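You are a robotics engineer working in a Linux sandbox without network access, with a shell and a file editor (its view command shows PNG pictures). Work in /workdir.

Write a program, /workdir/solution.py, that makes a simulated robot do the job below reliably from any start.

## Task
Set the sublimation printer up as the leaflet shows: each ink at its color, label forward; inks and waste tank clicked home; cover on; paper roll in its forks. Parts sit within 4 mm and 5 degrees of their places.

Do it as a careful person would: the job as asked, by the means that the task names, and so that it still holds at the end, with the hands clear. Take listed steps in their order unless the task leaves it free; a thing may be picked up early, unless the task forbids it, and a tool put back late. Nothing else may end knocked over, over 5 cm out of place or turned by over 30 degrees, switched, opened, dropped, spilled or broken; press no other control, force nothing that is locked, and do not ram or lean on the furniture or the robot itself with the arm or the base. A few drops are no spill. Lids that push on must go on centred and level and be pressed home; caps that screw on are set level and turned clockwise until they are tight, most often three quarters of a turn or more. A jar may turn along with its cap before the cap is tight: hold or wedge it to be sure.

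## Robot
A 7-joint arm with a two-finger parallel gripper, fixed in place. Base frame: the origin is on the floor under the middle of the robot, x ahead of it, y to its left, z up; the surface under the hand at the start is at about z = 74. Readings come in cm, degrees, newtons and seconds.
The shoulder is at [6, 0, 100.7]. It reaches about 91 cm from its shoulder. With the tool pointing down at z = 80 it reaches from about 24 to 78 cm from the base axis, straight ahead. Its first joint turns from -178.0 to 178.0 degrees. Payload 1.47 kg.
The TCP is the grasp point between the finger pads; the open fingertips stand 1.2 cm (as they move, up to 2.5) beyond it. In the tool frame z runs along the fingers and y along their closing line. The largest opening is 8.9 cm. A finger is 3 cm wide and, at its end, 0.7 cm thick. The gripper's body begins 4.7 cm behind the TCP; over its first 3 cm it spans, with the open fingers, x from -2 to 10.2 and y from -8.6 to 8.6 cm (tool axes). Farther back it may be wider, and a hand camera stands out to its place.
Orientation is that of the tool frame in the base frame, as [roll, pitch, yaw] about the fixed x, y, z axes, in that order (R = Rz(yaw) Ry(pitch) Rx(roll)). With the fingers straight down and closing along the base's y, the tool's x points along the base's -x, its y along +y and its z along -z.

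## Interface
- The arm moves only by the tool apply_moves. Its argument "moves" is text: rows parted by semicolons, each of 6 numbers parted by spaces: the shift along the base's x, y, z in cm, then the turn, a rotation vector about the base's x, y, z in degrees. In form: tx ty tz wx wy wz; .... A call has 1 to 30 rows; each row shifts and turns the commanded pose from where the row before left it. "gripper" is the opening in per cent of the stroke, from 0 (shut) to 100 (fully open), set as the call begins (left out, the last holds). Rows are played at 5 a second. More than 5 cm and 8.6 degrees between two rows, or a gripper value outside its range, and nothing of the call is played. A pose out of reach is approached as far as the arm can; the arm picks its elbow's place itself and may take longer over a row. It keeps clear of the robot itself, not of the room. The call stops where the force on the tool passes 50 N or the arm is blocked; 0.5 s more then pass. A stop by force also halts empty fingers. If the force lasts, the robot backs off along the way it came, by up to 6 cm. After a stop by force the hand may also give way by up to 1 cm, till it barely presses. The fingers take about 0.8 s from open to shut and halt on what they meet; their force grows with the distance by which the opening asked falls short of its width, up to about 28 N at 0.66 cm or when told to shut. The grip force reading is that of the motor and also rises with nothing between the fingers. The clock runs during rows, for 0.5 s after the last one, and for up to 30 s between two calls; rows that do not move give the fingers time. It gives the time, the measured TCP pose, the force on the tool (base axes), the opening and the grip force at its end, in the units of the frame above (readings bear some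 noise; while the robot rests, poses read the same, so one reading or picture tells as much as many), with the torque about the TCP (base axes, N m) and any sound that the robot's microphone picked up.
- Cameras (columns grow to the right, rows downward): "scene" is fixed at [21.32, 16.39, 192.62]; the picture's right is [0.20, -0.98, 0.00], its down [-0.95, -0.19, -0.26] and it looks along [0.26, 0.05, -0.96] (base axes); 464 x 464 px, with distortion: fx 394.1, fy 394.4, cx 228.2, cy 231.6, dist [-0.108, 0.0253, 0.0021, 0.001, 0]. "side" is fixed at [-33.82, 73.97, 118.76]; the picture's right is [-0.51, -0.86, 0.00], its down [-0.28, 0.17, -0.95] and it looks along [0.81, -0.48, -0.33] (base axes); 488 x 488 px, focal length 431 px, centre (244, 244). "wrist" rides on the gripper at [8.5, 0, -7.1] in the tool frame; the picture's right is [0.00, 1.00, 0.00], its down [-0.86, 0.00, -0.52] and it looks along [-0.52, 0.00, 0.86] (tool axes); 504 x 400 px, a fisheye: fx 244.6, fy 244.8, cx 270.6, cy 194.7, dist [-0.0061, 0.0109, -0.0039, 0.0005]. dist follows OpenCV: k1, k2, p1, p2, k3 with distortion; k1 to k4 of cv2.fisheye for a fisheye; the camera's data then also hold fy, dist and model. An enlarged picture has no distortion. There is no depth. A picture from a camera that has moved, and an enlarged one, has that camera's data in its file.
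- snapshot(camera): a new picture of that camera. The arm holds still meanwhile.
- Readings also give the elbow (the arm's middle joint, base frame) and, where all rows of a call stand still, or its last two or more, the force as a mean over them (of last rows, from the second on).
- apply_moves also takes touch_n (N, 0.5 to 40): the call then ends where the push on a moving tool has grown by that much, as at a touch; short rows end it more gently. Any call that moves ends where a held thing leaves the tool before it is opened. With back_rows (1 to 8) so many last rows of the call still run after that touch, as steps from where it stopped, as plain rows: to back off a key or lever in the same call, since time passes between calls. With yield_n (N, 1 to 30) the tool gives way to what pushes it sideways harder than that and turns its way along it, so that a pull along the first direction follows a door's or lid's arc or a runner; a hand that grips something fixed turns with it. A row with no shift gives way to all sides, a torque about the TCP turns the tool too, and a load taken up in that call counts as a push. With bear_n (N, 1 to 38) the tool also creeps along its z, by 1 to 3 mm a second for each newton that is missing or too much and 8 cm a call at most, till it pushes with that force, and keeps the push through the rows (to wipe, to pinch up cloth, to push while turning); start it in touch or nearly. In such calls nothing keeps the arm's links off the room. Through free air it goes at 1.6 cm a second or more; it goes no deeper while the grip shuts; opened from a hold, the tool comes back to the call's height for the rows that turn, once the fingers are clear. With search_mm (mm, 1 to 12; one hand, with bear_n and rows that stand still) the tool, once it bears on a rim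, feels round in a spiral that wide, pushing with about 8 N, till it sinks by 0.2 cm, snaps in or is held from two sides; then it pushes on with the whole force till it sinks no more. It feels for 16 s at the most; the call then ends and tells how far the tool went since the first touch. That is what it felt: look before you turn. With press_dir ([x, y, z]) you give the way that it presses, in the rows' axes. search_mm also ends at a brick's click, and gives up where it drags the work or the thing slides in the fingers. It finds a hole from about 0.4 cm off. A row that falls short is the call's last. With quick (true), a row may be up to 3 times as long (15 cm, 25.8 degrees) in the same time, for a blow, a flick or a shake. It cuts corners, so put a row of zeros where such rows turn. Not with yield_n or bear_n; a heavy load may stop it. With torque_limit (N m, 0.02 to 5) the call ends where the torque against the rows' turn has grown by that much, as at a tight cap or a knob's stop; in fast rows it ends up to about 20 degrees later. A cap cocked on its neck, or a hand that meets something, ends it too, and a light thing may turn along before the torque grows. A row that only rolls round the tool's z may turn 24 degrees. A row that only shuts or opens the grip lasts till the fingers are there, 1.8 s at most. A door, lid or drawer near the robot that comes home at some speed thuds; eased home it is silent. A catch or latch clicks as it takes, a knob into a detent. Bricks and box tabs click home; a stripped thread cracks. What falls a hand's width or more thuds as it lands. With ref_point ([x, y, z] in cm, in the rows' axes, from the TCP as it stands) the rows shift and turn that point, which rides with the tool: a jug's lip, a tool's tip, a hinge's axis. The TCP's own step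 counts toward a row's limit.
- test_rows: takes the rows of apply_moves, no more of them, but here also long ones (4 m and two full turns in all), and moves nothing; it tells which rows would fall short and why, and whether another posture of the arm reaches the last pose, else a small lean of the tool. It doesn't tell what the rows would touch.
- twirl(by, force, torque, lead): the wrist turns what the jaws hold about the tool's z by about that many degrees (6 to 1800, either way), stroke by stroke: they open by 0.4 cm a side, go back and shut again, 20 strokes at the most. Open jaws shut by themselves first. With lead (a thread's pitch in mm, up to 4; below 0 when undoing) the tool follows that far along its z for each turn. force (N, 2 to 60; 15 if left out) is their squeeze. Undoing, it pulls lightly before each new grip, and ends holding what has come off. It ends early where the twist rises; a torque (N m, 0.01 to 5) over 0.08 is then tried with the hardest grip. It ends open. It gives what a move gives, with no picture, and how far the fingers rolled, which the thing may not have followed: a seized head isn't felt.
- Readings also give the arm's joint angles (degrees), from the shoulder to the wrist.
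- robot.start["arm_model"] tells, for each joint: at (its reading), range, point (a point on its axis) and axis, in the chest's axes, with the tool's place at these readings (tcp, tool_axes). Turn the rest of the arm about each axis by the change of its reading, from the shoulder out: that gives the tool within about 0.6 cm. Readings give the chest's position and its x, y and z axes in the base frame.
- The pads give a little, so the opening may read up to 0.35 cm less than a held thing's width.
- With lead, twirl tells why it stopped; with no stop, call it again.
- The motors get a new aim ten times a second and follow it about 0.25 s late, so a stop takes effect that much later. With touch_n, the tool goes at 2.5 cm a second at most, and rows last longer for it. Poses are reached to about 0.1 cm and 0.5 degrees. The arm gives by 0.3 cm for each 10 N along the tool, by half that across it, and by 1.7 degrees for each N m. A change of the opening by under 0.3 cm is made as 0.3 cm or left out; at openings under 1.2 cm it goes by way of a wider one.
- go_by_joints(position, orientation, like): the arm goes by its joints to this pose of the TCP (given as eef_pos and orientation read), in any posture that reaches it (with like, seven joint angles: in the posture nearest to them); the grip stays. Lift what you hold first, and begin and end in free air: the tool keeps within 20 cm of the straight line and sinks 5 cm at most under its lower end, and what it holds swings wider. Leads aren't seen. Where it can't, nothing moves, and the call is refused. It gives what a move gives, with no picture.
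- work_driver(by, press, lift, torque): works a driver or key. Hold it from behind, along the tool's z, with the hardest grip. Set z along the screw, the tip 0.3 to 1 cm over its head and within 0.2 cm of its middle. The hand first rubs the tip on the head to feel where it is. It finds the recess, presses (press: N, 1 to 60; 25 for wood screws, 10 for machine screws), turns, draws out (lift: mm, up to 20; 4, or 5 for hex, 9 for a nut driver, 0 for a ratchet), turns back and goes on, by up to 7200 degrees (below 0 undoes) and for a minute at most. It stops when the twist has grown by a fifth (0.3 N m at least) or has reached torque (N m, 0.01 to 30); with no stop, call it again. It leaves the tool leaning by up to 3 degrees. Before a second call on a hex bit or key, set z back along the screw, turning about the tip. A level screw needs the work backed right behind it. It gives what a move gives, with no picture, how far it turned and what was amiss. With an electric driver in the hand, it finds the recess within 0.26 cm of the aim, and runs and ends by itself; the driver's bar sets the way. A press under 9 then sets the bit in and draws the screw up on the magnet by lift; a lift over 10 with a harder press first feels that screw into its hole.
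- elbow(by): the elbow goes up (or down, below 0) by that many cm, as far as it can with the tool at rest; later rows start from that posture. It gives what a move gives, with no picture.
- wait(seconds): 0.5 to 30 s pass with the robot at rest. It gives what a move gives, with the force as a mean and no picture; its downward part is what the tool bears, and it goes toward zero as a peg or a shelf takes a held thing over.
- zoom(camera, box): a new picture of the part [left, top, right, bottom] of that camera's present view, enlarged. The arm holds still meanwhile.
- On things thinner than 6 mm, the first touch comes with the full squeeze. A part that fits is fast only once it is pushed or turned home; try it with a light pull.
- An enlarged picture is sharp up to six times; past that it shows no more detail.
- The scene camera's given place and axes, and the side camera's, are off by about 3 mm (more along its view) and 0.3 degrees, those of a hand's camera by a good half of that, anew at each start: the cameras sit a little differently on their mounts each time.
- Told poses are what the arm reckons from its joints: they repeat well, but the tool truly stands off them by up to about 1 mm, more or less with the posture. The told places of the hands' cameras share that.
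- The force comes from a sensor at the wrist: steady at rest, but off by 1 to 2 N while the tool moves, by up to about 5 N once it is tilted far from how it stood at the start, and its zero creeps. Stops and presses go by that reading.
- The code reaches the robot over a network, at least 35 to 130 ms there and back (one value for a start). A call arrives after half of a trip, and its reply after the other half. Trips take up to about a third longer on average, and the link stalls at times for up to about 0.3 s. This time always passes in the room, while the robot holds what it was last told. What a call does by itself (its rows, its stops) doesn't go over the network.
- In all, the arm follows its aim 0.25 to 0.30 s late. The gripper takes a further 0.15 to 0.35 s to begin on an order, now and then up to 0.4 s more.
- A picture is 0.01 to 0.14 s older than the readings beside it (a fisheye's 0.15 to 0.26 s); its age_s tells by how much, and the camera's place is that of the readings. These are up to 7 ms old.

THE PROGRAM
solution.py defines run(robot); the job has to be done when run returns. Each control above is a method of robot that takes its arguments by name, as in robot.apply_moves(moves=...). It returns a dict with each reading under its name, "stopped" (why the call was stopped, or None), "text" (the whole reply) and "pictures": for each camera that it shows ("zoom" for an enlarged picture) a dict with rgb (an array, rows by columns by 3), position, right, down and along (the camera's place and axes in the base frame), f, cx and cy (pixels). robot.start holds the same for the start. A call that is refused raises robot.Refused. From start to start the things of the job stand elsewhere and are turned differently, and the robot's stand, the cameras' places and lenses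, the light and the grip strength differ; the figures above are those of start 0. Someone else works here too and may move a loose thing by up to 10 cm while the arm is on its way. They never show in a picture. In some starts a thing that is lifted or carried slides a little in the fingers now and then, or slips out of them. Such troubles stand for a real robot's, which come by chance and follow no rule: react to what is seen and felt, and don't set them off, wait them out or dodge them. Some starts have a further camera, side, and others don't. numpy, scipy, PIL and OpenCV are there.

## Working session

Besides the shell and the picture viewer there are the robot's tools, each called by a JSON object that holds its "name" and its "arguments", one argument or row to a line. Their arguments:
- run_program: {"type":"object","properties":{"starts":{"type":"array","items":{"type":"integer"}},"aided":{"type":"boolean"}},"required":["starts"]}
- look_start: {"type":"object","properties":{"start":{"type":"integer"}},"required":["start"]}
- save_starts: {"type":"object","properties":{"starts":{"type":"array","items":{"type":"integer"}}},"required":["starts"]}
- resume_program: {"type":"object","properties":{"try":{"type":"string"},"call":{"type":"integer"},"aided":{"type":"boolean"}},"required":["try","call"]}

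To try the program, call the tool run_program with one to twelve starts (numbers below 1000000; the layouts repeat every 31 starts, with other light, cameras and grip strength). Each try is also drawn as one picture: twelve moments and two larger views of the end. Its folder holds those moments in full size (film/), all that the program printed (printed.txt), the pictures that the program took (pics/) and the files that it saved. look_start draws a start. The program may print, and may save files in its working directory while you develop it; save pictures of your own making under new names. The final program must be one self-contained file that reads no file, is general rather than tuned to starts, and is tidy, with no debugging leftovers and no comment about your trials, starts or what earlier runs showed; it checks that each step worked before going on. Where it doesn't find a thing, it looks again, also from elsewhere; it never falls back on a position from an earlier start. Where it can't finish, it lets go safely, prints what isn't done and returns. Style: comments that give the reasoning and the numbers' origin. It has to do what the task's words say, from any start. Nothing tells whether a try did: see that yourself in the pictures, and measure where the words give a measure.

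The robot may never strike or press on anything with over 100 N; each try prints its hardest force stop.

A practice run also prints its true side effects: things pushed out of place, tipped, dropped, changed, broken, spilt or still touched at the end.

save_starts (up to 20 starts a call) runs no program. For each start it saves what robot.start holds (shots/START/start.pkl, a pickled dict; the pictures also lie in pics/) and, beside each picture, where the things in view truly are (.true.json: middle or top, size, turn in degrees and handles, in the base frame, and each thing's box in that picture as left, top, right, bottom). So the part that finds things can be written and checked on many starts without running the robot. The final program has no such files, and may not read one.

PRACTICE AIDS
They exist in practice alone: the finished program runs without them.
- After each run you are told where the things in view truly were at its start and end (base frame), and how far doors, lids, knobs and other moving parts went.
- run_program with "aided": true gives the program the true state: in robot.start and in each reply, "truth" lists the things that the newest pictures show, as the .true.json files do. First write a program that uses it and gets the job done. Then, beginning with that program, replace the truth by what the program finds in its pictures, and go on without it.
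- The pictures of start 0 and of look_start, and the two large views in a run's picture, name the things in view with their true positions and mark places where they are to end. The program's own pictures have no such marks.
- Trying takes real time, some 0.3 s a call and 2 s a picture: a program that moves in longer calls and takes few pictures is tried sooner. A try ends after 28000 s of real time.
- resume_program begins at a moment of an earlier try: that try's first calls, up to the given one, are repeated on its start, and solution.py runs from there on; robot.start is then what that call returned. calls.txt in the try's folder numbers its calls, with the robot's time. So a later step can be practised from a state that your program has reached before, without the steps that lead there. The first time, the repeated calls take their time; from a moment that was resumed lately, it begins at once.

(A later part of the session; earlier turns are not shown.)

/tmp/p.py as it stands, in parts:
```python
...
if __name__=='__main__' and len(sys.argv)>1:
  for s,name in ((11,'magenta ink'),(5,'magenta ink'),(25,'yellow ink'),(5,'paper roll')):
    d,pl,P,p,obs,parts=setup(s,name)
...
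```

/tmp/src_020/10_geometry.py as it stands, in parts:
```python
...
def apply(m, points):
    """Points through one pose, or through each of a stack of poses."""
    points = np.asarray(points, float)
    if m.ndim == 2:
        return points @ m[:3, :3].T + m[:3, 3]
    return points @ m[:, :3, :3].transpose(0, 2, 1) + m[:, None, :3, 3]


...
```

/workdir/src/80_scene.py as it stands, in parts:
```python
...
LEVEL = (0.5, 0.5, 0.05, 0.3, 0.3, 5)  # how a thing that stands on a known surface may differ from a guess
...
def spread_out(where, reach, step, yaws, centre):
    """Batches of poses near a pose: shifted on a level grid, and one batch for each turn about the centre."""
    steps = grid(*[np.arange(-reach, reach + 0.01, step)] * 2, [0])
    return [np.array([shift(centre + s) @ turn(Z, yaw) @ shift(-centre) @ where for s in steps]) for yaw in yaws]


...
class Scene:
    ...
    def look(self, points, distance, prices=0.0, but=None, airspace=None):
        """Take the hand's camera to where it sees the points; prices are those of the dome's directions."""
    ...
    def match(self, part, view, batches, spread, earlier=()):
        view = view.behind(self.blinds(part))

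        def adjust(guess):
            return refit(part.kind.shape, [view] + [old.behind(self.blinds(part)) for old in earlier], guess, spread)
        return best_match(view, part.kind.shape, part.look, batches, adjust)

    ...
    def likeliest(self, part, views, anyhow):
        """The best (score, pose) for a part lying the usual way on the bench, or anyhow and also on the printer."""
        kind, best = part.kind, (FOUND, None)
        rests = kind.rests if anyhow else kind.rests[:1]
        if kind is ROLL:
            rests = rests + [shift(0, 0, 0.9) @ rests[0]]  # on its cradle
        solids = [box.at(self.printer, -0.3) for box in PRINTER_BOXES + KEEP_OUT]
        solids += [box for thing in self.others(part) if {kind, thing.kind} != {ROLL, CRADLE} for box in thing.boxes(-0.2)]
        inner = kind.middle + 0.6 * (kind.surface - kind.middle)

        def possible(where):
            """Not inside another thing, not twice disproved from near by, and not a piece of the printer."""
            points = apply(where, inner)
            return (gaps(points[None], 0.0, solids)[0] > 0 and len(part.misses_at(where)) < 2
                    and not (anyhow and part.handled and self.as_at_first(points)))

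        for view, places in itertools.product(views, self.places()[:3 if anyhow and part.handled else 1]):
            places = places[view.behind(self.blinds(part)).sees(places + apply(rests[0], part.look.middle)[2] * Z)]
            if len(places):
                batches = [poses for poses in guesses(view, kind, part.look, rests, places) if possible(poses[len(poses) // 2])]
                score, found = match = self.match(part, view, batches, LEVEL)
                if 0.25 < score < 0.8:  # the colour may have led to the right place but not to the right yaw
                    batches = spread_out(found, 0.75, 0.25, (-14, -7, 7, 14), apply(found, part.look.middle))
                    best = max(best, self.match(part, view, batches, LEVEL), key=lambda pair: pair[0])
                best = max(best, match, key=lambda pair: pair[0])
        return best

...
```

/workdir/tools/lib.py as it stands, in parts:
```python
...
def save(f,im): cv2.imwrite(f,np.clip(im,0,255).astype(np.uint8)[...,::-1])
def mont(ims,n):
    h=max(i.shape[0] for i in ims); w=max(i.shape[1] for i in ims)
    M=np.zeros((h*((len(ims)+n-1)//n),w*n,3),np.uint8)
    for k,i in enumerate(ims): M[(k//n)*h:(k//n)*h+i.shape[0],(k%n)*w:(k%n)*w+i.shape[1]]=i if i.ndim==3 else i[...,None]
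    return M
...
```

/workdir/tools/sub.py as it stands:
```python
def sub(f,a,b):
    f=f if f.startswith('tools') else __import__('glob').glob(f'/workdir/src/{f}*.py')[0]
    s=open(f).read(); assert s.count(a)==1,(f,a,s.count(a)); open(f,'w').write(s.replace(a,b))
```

```bash
cd /workdir && cat > /tmp/e.py <<'E'
exec(open('tools/sub.py').read())
sub('80','''                score, found = match = self.match(part, view, batches, LEVEL)
                if 0.25 < score < 0.8:  # the colour may have led to the right place but not to the right yaw
                    batches = spread_out(found, 0.75, 0.25, (-14, -7, 7, 14), apply(found, part.look.middle))
                    best = max(best, self.match(part, view, batches, LEVEL), key=lambda pair: pair[0])
                best = max(best, match, key=lambda pair: pair[0])
''','''                matches = [self.match(part, view, batches, LEVEL)]
                score, found = matches[0]
                if 0.25 < score < 0.8:  # the colour may have led to the right place but not to the right yaw
                    batches = spread_out(found, 0.75, 0.25, (-14, -7, 7, 14), apply(found, part.look.middle))
                    matches.append(self.match(part, view, batches, LEVEL))
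                for score, found in matches:
                    if score > best[0] and possible(found):
                        best = score, found
''')
E
python /tmp/e.py; python - <<'E'
exec(open('/workdir/tools/lib.py').read())
ims=[cv2.resize(cv2.imread(f'/workdir/runs/025_start5/pics/000_{n}.png')[...,::-1],(900,900),interpolation=cv2.INTER_CUBIC) for n in ('scene','side')]
save('/tmp/a.png',mont(ims,2))
E
python - <<'E'
import re
s=open('/tmp/p.py').read().replace("((11,'magenta ink'),(5,'magenta ink'),(25,'yellow ink'),(5,'paper roll'))","((5,'magenta ink'),(5,'paper roll'))")
open('/tmp/p5.py','w').write(s)
E
python /tmp/p5.py 1 | cut -c1-190 | head -90
```

```text
== 5 magenta ink base in printer frame [-19.8 -64.1  26.7]
    black ink [-13.8  -5.2  11.1] [0. 0. 1.]
    cyan ink [-10.8  -5.2  11.1] [0. 0. 1.]
    magenta ink [-10.4  17.7   1.1] [-0.1  1.   0. ]
    yellow ink [-24.5 -14.5   1.1] [-0.7  0.7  0. ]
    cover [-34.    2.2   2.1] [0.2 1.  0. ]
    waste tank [ 11.7 -18.    2. ] [ 0.9 -0.5  0. ]
    paper roll [23.4  0.4  2.8] [ 0.1 -1.   0. ]
 w 2.2 n 0 best room -9.00 free 0
 w 5.0 n 3240 best room 0.12 free 0
 w 7.0 n 2386 best room -3.05 free 0
== 5 paper roll base in printer frame [-19.8 -64.1  26.7]
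    black ink [-13.8  -5.2  11.1] [0. 0. 1.]
    cyan ink [-10.8  -5.2  11.1] [0. 0. 1.]
    magenta ink [-7.8 -5.2 11.1] [0. 0. 1.]
    yellow ink [-4.8 -5.2 11.1] [0. 0. 1.]
    cover [-9.3 -5.2 12.9] [1. 0. 0.]
    waste tank [12.5 -5.2  9.5] [1. 0. 0.]
    paper roll [23.4  0.4  2.8] [ 0.1 -1.   0. ]
 w 5.0 n 2124 best room 0.98 free 20
     fam 63 12 z [-0.   0.9 -0.5] x [-0.   0.5  0.9] reach 12 clear 35 max 6.7 [ -21.4   50.5   24.9   93.1   85.8   29.5 -134.3]
     fam 64 4 z [-0.   0.7 -0.7] x [-0.   0.7  0.7] reach 4 clear 12 max 7.0 [-41.   61.7  49.7  98.5  -7.3  10.4 -60.9]
     fam 88 4 z [-0.   0.7 -0.7] x [ 0.  -0.7 -0.7] reach 4 clear 8 max 7.0 [-23.4  49.9  31.   94.9  47.8  17.3  80.7]
 w 5.0 n 2124 best room 0.31 free 2
     fam 63 2 z [ 0.1  0.9 -0.5] x [-0.3  0.5  0.8] reach 2 clear 4 max 6.1 [-58.5  96.   69.5  94.7 -93.9   9.1 -21.7]
 w 5.0 n 2124 best room 0.88 free 23
     fam 63 9 z [-0.2  0.9 -0.5] x [0.2 0.5 0.8] reach 9 clear 18 max 6.4 [-56.5  93.9  73.4  91.4 -41.5  22.5 -43.7]
     fam 64 6 z [-0.2  0.7 -0.7] x [0.1 0.7 0.7] reach 6 clear 20 max 8.7 [-50.3  81.8  68.1  86.2 -38.   33.4 -37.5]
     fam 65 1 z [-0.3  0.5 -0.8] x [0.1 0.9 0.5] reach 1 clear 3 max 7.9 [-20.6  56.2  27.2  76.6  14.7  44.  -60.1]
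     fam 88 6 z [-0.2  0.7 -0.7] x [-0.1 -0.7 -0.7] reach 6 clear 12 max 8.7 [-21.3  53.   24.4  85.4  45.2  36.   94. ]
     fam 89 1 z [-0.3  0.5 -0.8] x [-0.1 -0.9 -0.5] reach 1 clear 1 max 8.0 [  0.6  53.3  -4.7  74.1  46.8  52.9 104.9]
 w 5.0 n 2124 best room -0.17 free 0
 w 5.0 n 2124 best room 0.26 free 12
     fam 18 1 z [-0.5  0.2 -0.8] x [0.1 1.  0.2] reach 0 clear 0 max -9.0 
     fam 20 1 z [-0.5 -0.3 -0.8] x [-0.2  1.  -0.2] reach 0 clear 0 max -9.0 
     fam 42 1 z [-0.5  0.2 -0.8] x [-0.1 -1.  -0.2] reach 0 clear 0 max -9.0 
     fam 44 1 z [-0.5 -0.3 -0.8] x [ 0.2 -1.   0.2] reach 0 clear 0 max -9.0 
     fam 66 1 z [-0.5  0.2 -0.8] x [0.1 1.  0.2] reach 0 clear 0 max -9.0 
     fam 68 1 z [-0.5 -0.3 -0.8] x [-0.2  1.  -0.2] reach 0 clear 0 max -9.0 
     fam 90 1 z [-0.5  0.2 -0.8] x [-0.1 -1.  -0.2] reach 0 clear 0 max -9.0 
     fam 92 1 z [-0.5 -0.3 -0.8] x [ 0.2 -1.   0.2] reach 0 clear 0 max -9.0 
     fam 114 1 z [-0.5  0.2 -0.8] x [0.1 1.  0.2] reach 0 clear 0 max -9.0 
     fam 116 1 z [-0.5 -0.3 -0.8] x [-0.2  1.  -0.2] reach 0 clear 0 max -9.0 
     fam 138 1 z [-0.5  0.2 -0.8] x [-0.1 -1.  -0.2] reach 0 clear 0 max -9.0 
     fam 140 1 z [-0.5 -0.3 -0.8] x [ 0.2 -1.   0.2] reach 0 clear 0 max -9.0 
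 w 5.0 n 2024 best room -0.68 free 0
 w 5.0 n 2024 best room -0.47 free 0
```

View /tmp/a.png

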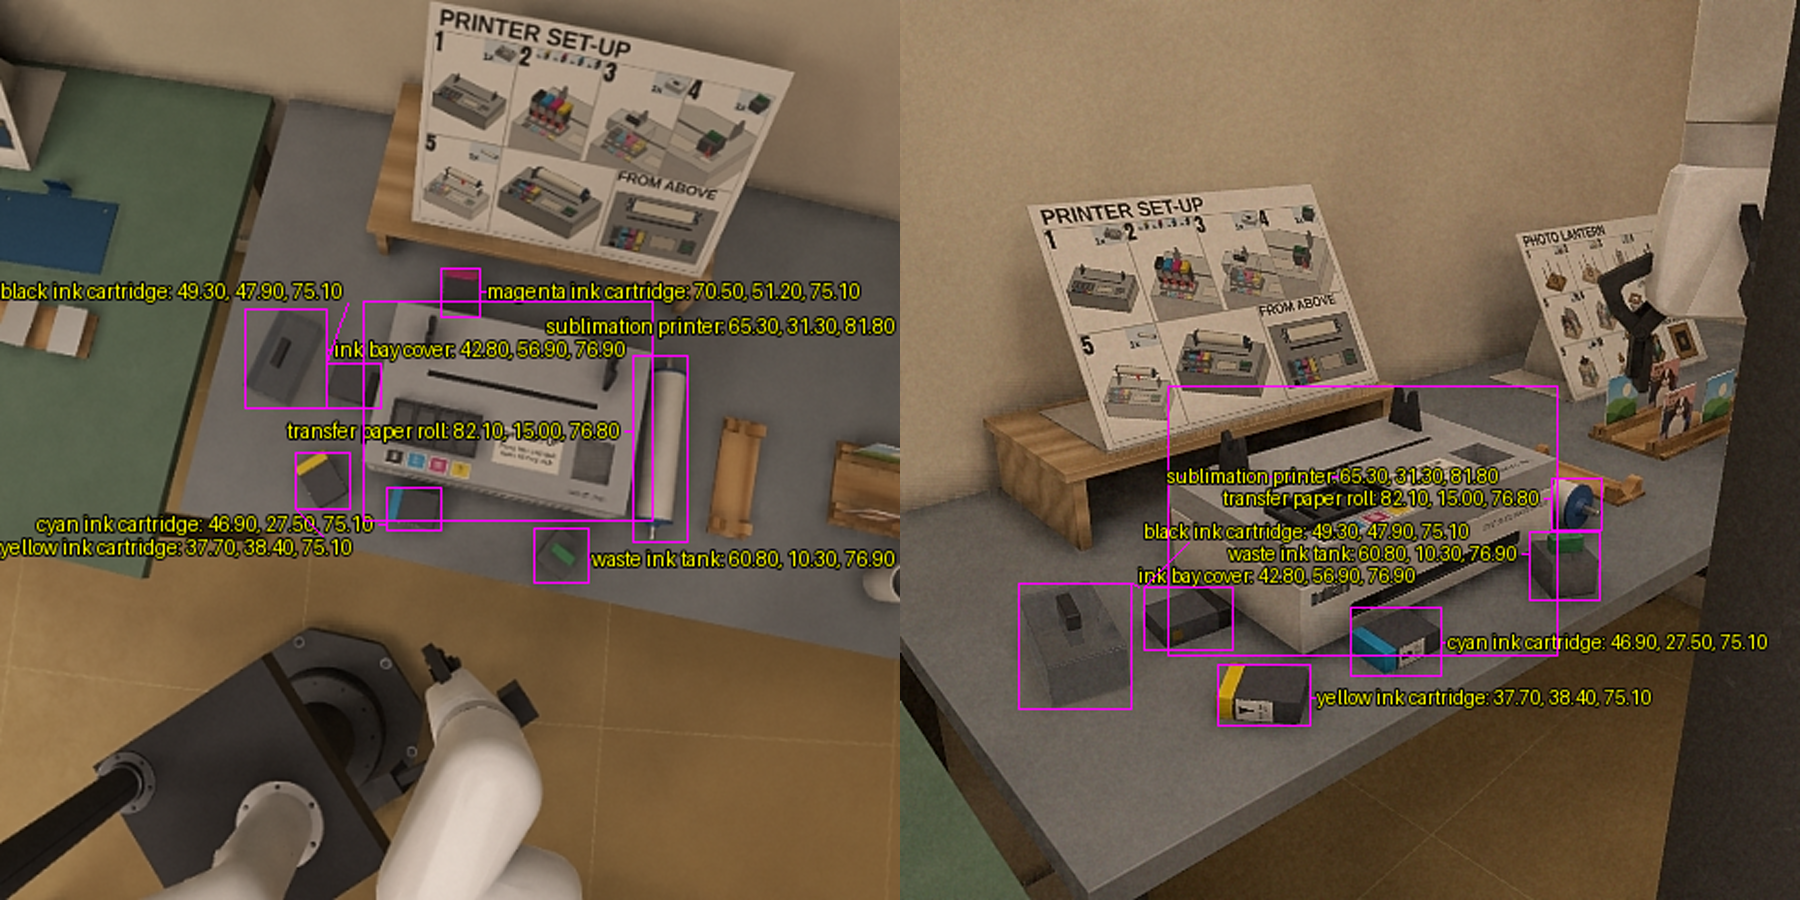

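```bash
cd /workdir; ls; ls src tools; wc -l src/*; cat tools/build.sh
```

```text
__pycache__
pics
runs
shots
solution.py
src
start0
tools
src:
10_geometry.py
20_arm.py
30_shapes.py
40_vision.py
50_things.py
60_robot.py
70_plans.py
80_scene.py
90_job.py

tools:
__pycache__
build.sh
dev.py
geo.py
hand_data.py
label_test.py
lib.py
log.sh
mont.py
old.py
plan_test.py
show.py
sub.py
survey_test.py
trace.py
  122 src/10_geometry.py
  140 src/20_arm.py
  103 src/30_shapes.py
  269 src/40_vision.py
  161 src/50_things.py
  221 src/60_robot.py
  210 src/70_plans.py
  357 src/80_scene.py
  255 src/90_job.py
 1838 total
#!/bin/bash
cd /workdir
cat src/[0-9]*.py | python -c "import sys;print(sys.stdin.read().rstrip())" > solution.py
[ "$1" = final ] || cat tools/trace.py >> solution.py
python -m py_compile solution.py && wc -l solution.py
```

```bash
cd /workdir; cat src/10_geometry.py src/20_arm.py src/30_shapes.py
```

```text
import copy
import functools
import itertools
from types import SimpleNamespace

import cv2
import numpy as np
from scipy.spatial import ConvexHull
from scipy.spatial.transform import Rotation

# ----------------------------------------------------------------------------
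# Geometry. Lengths are cm, angles degrees, poses 4 x 4 matrices.
# ----------------------------------------------------------------------------

X, Y, Z = np.eye(3)


def pose(rotation=None, position=(0, 0, 0)):
    m = np.eye(4)
    m[:3, 3] = position
    if rotation is not None:
        m[:3, :3] = rotation
    return m


def shift(x, y=None, z=None):
    return pose(None, x if y is None else (x, y, z))


def turn(axis, degrees):
    return pose(cv2.Rodrigues(np.radians(degrees) * np.asarray(axis, float))[0])


def nudge(v):
    """The pose of a shift v[:3] and a rotation vector v[3:]."""
    return shift(v[:3]) @ turn(v[3:], 1.0)


def inverse(m):
    return pose(m[:3, :3].T, -m[:3, :3].T @ m[:3, 3])


def apply(m, points):
    """Points through one pose, or through each of a stack of poses."""
    points = np.asarray(points, float)
    if m.ndim == 2:
        return points @ m[:3, :3].T + m[:3, 3]
    return points @ m[:, :3, :3].transpose(0, 2, 1) + m[:, None, :3, 3]


def difference(a, b):
    """The shift and the rotation vector, in outer axes, that take pose a to pose b."""
    rotation = Rotation.from_matrix(b[:3, :3] @ a[:3, :3].T).as_rotvec(degrees=True)
    return np.r_[b[:3, 3] - a[:3, 3], rotation]


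def length(v):
    return np.linalg.norm(v, axis=-1)


def unit(v):
    v = np.asarray(v, float)
    return v / np.maximum(length(v), 1e-9)[..., None]


def axes_from(z, y):
    """The rotation whose z is given and whose y comes nearest to the given one."""
    z = unit(z)
    x = unit(np.cross(y, z))
    return np.c_[x, np.cross(z, x), z]


def grid(*values):
    return np.array(list(itertools.product(*values)), float)


class Box:
    """A box given by its ranges along the axes of a frame."""

    def __init__(self, xs, ys, zs, frame=np.eye(4)):
        ranges = np.sort(np.array([xs, ys, zs], float), axis=1)
        self.half = (ranges[:, 1] - ranges[:, 0]) / 2
        self.frame = frame @ shift(ranges.mean(axis=1))

    def at(self, frame, grown=0.0):
        return Box(*[(-h, h) for h in self.half + grown], frame @ self.frame)

    def surface(self, spacing):
        """Points on all faces, corners included."""
        points = grid(*[np.linspace(-h, h, int(np.ceil(2 * h / spacing)) + 1) for h in self.half])
        return apply(self.frame, points[(np.abs(points) > self.half - 1e-6).any(axis=1)])

    def distance(self, points):
        """Signed distance of points from the box."""
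        out = np.abs(apply(inverse(self.frame), points)) - self.half
        return length(np.maximum(out, 0)) + np.minimum(out.max(axis=-1), 0)

    def hides(self, eye, points):
        """Whether the box stands between the eye and each point."""
        local = inverse(self.frame)
        start = apply(local, eye)
        ray = apply(local, points) - start
        ray = np.where(np.abs(ray) < 1e-9, 1e-9, ray)
        a, b = (-self.half - start) / ray, (self.half - start) / ray
        enter, leave = np.minimum(a, b).max(axis=-1), np.maximum(a, b).min(axis=-1)
        return (enter < leave) & (enter < 1) & (leave > 0)


def gaps(points, radii, boxes):
    """For each set of balls (sets, balls, 3), its smallest gap to any of the boxes."""
    least = np.full(len(points), 99.0)
    if not len(points):
        return least
    middle = points.mean(axis=1)
    reach = (length(points - middle[:, None]) + radii).max(axis=1)
    for box in boxes:
        near = box.distance(middle) - reach < np.minimum(least, 6.0)
        if near.any():
            least[near] = np.minimum(least[near], (box.distance(points[near]) - radii).min(axis=1))
    return least


# ----------------------------------------------------------------------------
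# The hand's shape and the arm's kinematics.
# ----------------------------------------------------------------------------

FULL_OPENING = 8.89


def fingertip(opening):
    """How far the fingertips stand beyond the TCP.

    The fingers ride on links 5.5 cm long, which gives the data sheet's 1.2 cm
    when open and 2.5 cm at most.
    """
    return np.sqrt(5.5 ** 2 - (opening / 2 - 0.9) ** 2) - 3.0


def hand_boxes(opening):
    """The hand in the tool frame, measured from pictures of it: fingers first, then the rest."""
    tip, inner = fingertip(opening), opening / 2
    boxes = []
    for s in (1, -1):
        boxes += [Box((-1.6, 1.6), (s * inner, s * (inner + 0.7)), (tip - 4.0, tip)),
                  Box((-0.9, 0.9), (s * inner, s * (inner + 1.35)), (tip - 4.0, tip - 0.8))]
    for s in (1, -1):
        boxes += [Box((-1.5, 1.5), (s * (inner - 0.1), s * (inner + 1.7)), (-5.0, tip - 4.0)),
                  Box((-0.7, 0.7), (s * inner, s * (inner + 3.0)), (-8.5, tip - 4.7)),
                  Box((-0.7, 0.7), (s * inner, s * (5.6 + 0.34 * opening)), (-8.5, tip - 6.0))]
    return boxes + [Box((-2.3, 2.3), (-5, 5), (-8, -4.7)), Box((-3.1, 3.1), (-5, 5), (-11.5, -8)),
                    Box((-3.7, 3.7), (-4.6, 4.6), (-15, -11.5)), Box((-5.6, -3), (-2, 2), (-12.2, -7.8))]


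def hand_balls(opening, spacing=2.1):
    """The hand as balls (centres, radii): its boxes' surfaces, the camera on its stalk, the flange."""
    points = np.vstack([box.surface(spacing) for box in hand_boxes(opening)])
    balls = np.array([[9.2, 0, -8.2, 1.9], [7.0, 0, -9.9, 1.0], [5.0, 0, -11.3, 1.2], [0, -4.7, -16.6, 1.4],
                      [0, 0, -16.5, 4.2], [0, 0, -20, 4.6], [0, 0, -24, 4.8], [0, 0, -27, 4.8]])
    return np.vstack([points, balls[:, :3]]), np.r_[np.zeros(len(points)), balls[:, 3]]


def hand_gaps(tools, openings, obstacles, needed):
    """The hand's gap to the obstacles at each tool pose; once it is under needed it isn't refined."""
    least = np.full(len(tools), 99.0)
    for spacing, count in ((99, 32), (99, None), (2.1, None)):  # the fingers' corners, all corners, all over
        for opening in openings:
            centres, radii = hand_balls(opening, spacing)
            left = np.flatnonzero(least >= needed)
            for some in np.array_split(left, len(left) // 300 + 1):  # in lots, to spare memory
                least[some] = np.minimum(least[some], gaps(apply(tools[some], centres[:count]), radii[:count], obstacles))
    return least


def tool_pose(reading):
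    rotation = Rotation.from_euler("xyz", reading["orientation"], degrees=True).as_matrix()
    return pose(rotation, reading["eef_pos"])


class Arm:
    """Forward and inverse kinematics for many postures at once, from the robot's own arm model."""

    LINK_RADII = np.array([7.0, 8.0, 7.0, 7.0, 7.0, 7.5, 5.0])

    def __init__(self, start):
        model = start["arm_model"]
        chest = pose(np.array(start["chest axes"]).T, start["chest position"])
        self.zero = np.array(model["at"], float)
        self.points = apply(chest, model["point"])
        self.axes = unit(np.array(model["axis"]) @ chest[:3, :3].T)
        self.tool = tool_pose(start)
        self.shoulder = self.points[1]
        # Room is left at each joint's ends for the small moves that follow a plan.
        self.limits = np.array(model["range"], float) + [7, -7]
        self.limits[3, 0] = 33  # the elbow is straight at 23 degrees
        self.limits[4], self.limits[5, 0] = (-140, 140), 6  # the wrist is never turned inside out

    def forward(self, q):
        """Tool poses, and a point and the axis of each joint, for postures q (n, 7)."""
        q = np.atleast_2d(q)
        frame = np.tile(np.eye(4), (len(q), 1, 1))
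        points, axes = np.empty((2, len(q), 7, 3))
        for i, (point, axis) in enumerate(zip(self.points, self.axes)):
            points[:, i] = frame[:, :3, :3] @ point + frame[:, :3, 3]
            axes[:, i] = frame[:, :3, :3] @ axis
            k = np.cross(np.eye(3), axis)
            angle = np.radians(q[:, i] - self.zero[i])[:, None, None]
            joint = np.tile(np.eye(4), (len(q), 1, 1))
            joint[:, :3, :3] += np.sin(angle) * k + (1 - np.cos(angle)) * (k @ k)
            joint[:, :3, 3] = point - joint[:, :3, :3] @ point
            frame = frame @ joint
        return frame @ self.tool, points, axes

    def links(self, points):
        """Centres of the balls that stand for the upper arm, the elbow, the forearm and the wrist."""
        shoulder, elbow, wrist, flange = points[:, 1], points[:, 3], points[:, 5], points[:, 6]
        forearm = [elbow + t * (wrist - elbow) for t in (0, 0.25, 0.5, 0.75, 1)]
        return np.stack([(shoulder + elbow) / 2] + forearm + [flange], axis=1)

    def strain(self, q):
        """A cost for nearing joint limits, swinging the elbow out sideways, and folding the hand in."""
        room = np.minimum(q - self.limits[:, 0], self.limits[:, 1] - q)
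        return ((np.maximum(1 - room / 22, 0) ** 2).sum(axis=-1) + (q[..., 2] / 70) ** 2
                + (np.maximum(q[..., 3] - 130, 0) / 25) ** 2)

    def reach(self, goals, q, rounds=30, relax=True):
        """Damped least squares from postures q to the goals; gives postures and which got there."""
        q = np.array(q, float)
        for step in range(rounds):
            tool, points, axes = self.forward(q)
            spin = Rotation.from_matrix(goals[:, :3, :3] @ tool[:, :3, :3].transpose(0, 2, 1)).as_rotvec()
            error = np.c_[(goals[:, :3, 3] - tool[:, :3, 3]) / 30, spin]  # 30 cm count as one radian
            jac = np.concatenate([np.cross(axes, tool[:, None, :3, 3] - points) / 30, axes], axis=2)
            low, high = q - self.limits[:, 0], self.limits[:, 1] - q
            mobility = np.where(np.minimum(low, high) < 0.5, 0.03, 1.0)[:, :, None]
            wish = np.zeros_like(q)
            if relax and step < rounds - 6:
                wish = np.radians(0.4 * (np.maximum(22 - low, 0) - np.maximum(22 - high, 0)))
                wish[:, 2] -= np.radians(0.08 * q[:, 2])
            rest = error - np.einsum("nj,njk->nk", wish, jac)
            gram = jac.transpose(0, 2, 1) @ (mobility * jac) + 3e-4 * np.eye(6)
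            move = np.degrees(wish + (mobility * jac @ np.linalg.solve(gram, rest[:, :, None]))[:, :, 0])
            move *= 25 / np.maximum(np.abs(move).max(axis=1, keepdims=True), 25)
            q = np.clip(q + move, self.limits[:, 0], self.limits[:, 1])
        return q, length(error) < 0.003

    def postures(self, goals):
        """Elbow-up postures for each goal, from seeds all round the wrist: (goal's index, posture)."""
        goals = np.asarray(goals)
        wrist = goals[:, :3, 3] - 24.7 * goals[:, :3, 2] - self.shoulder  # 24.7 cm: TCP to the wrist's plane
        index = np.repeat(np.flatnonzero(length(wrist) < 72.5), 9)  # 64.9 cm of arm and 7.6 of wrist offset
        if not len(index):
            return index, np.zeros((0, 7))
        q = np.tile([0.0, 15, 0, 90, 0, 80, 0], (len(index), 1))
        q[:, 0] = np.degrees(np.arctan2(wrist[index, 1], wrist[index, 0]))
        q[:, [4, 6]] = np.tile(grid((-70, 0, 70), (-125, 0, 125)), (len(index) // 9, 1))
        q, reached = self.reach(goals[index], q)
        reached &= (self.forward(q)[1][:, 3, 2] > self.shoulder[2] - 6) & (np.abs(q[:, 2]) < 100)
        index, q = index[reached], q[reached]
        _, first = np.unique(np.c_[index, np.round(q[:, [4, 6]] / 40)], axis=0, return_index=True)
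        return index[first], q[first]


# ----------------------------------------------------------------------------
# Shapes as the cameras see them.
# ----------------------------------------------------------------------------


class Solid:
    """A convex body: the hull of some corners, swollen by a rounding radius."""

    def __init__(self, corners, rounding=0.0, clear=False, buried=False):
        self.corners = np.array(corners, float)
        self.rounding = rounding
        self.clear = clear  # hides nothing
        self.buried = buried  # its lowest face lies on another solid
        self.planes = np.unique(ConvexHull(self.corners).equations.round(5) + 0.0, axis=0)

    def edges(self):
        """Rows of: both ends, the normals of both faces, the rounding, and whether it shows as a crease."""
        on = np.abs(self.corners @ self.planes[:, :3].T + self.planes[:, 3]) < 1e-3
        for i, j in zip(*np.nonzero(np.triu(on.T.astype(int) @ on >= 2, 1))):
            ends = self.corners[on[:, i] & on[:, j]][:2]
            a, b = self.planes[i, :3], self.planes[j, :3]
            if not (self.buried and min(a[2], b[2]) < -0.99):
                yield ends[0], ends[1], a, b, self.rounding, a @ b < 0.5 and not (self.rounding or self.clear)

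    def hides(self, eye, points):
        """Whether the body, but for a thin skin, stands between the eye and each point."""
        height = self.planes[:, :3] @ eye + self.planes[:, 3] - 0.5 * self.rounding + 0.03
        rate = (points - eye) @ self.planes[:, :3].T
        cross = -height / np.where(np.abs(rate) < 1e-9, 1e-9, rate)
        enter = np.where(rate < 0, cross, 0).max(axis=1)
        return enter < np.minimum(np.where(rate < 0, 1, cross).min(axis=1), 1)


def block(x, y, z0, z1, rounding=0.0, chamfer=0.0, **kind):
    """A solid of half widths x and y, from height z0 to z1, its foot chamfered."""
    x, y, z1 = x - rounding, y - rounding, z1 - rounding
    corners = grid((-x, x), (-y, y), (z0 + chamfer, z1))
    if chamfer:
        corners = np.vstack([corners, grid((chamfer - x, x - chamfer), (chamfer - y, y - chamfer), [z0])])
    return Solid(corners, rounding, **kind)


def drum(x0, x1, radius):
    """A cylinder along x."""
    angles = np.arange(28) * 2 * np.pi / 28
    return Solid([(x, radius * np.cos(a), radius * np.sin(a)) for x in (x0, x1) for a in angles])


def outline(x0, x1, y0, y1, z, sides=(0, 1, 2, 3)):
    """The edges of a level rectangle (front, right, back, left), as rows like a solid's."""
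    corners = np.array([(x0, y0, z), (x1, y0, z), (x1, y1, z), (x0, y1, z), (x0, y0, z)], float)
    return [(corners[i], corners[i + 1], Z, Z, 0.0, True) for i in sides]


def spots(points, normal=(0, 0, 0)):
    """Rows of a point and the way its surface faces; with no normal it counts from all sides."""
    return np.c_[points, np.tile(normal, (len(points), 1))]


def skin(x, y, z0, z1):
    """Spots on the sides and the top of a block, a little in from its edges."""
    xs, ys, zs = (np.linspace(a + 0.4, b - 0.4, 3) if b - a > 1.9 else [(a + b) / 2]
                  for a, b in ((-x, x), (-y, y), (z0, z1)))
    return np.vstack([spots(grid(xs, ys, [z1]), Z)] + [spots(grid([s * x], ys, zs), s * X) for s in (1, -1)]
                     + [spots(grid(xs, [s * y], zs), s * Y) for s in (1, -1)])


class Look:
    """What tells a thing by colour: spots where that must show, spots where it must not, and the
    middle and width of the coloured patch."""

    def __init__(self, colour, marked, plain, middle, size):
        self.colour, self.marked, self.plain = colour, marked, plain
        self.middle, self.size = np.array(middle, float), size


class Shape:
    """Points along a thing's edges, and spots where it is blank: grey or white, with no edge near."""

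    def __init__(self, solids, blank, lines=(), spacing=0.45):
        self.solids = [solid for solid in solids if not solid.clear]
        self.blank = blank
        rows = []
        for a, b, *faces in [edge for solid in solids for edge in solid.edges()] + list(lines):
            count = int(np.clip(length(b - a) / spacing + 0.3, 0, 22))
            rows += [(a + (b - a) * (k + 0.75) / (count + 0.5), unit(b - a), *faces) for k in range(count)]
        self.points, self.along, self.face_a, self.face_b, self.rounding, self.crease = map(np.array, zip(*rows))

    def seen_from(self, eye):
        """The edge points that show from an eye in the shape's own frame, and their directions."""
        sight = unit(eye - self.points)
        a, b = (self.face_a * sight).sum(axis=1), (self.face_b * sight).sum(axis=1)
        # A crease counts only if both faces show well; else it merges with the outline next to it.
        shows = (a * b < 0) | (self.crease & (np.minimum(a, b) > 0.12))
        outward = unit(np.cross(self.along, sight))
        outward *= np.sign((outward * (self.face_a + self.face_b)).sum(axis=1))[:, None]
        points, along = (self.points + outward * self.rounding[:, None])[shows], self.along[shows]
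        for solid in self.solids:
            free = ~solid.hides(eye, points)
            points, along = points[free], along[free]
        return points, along
```

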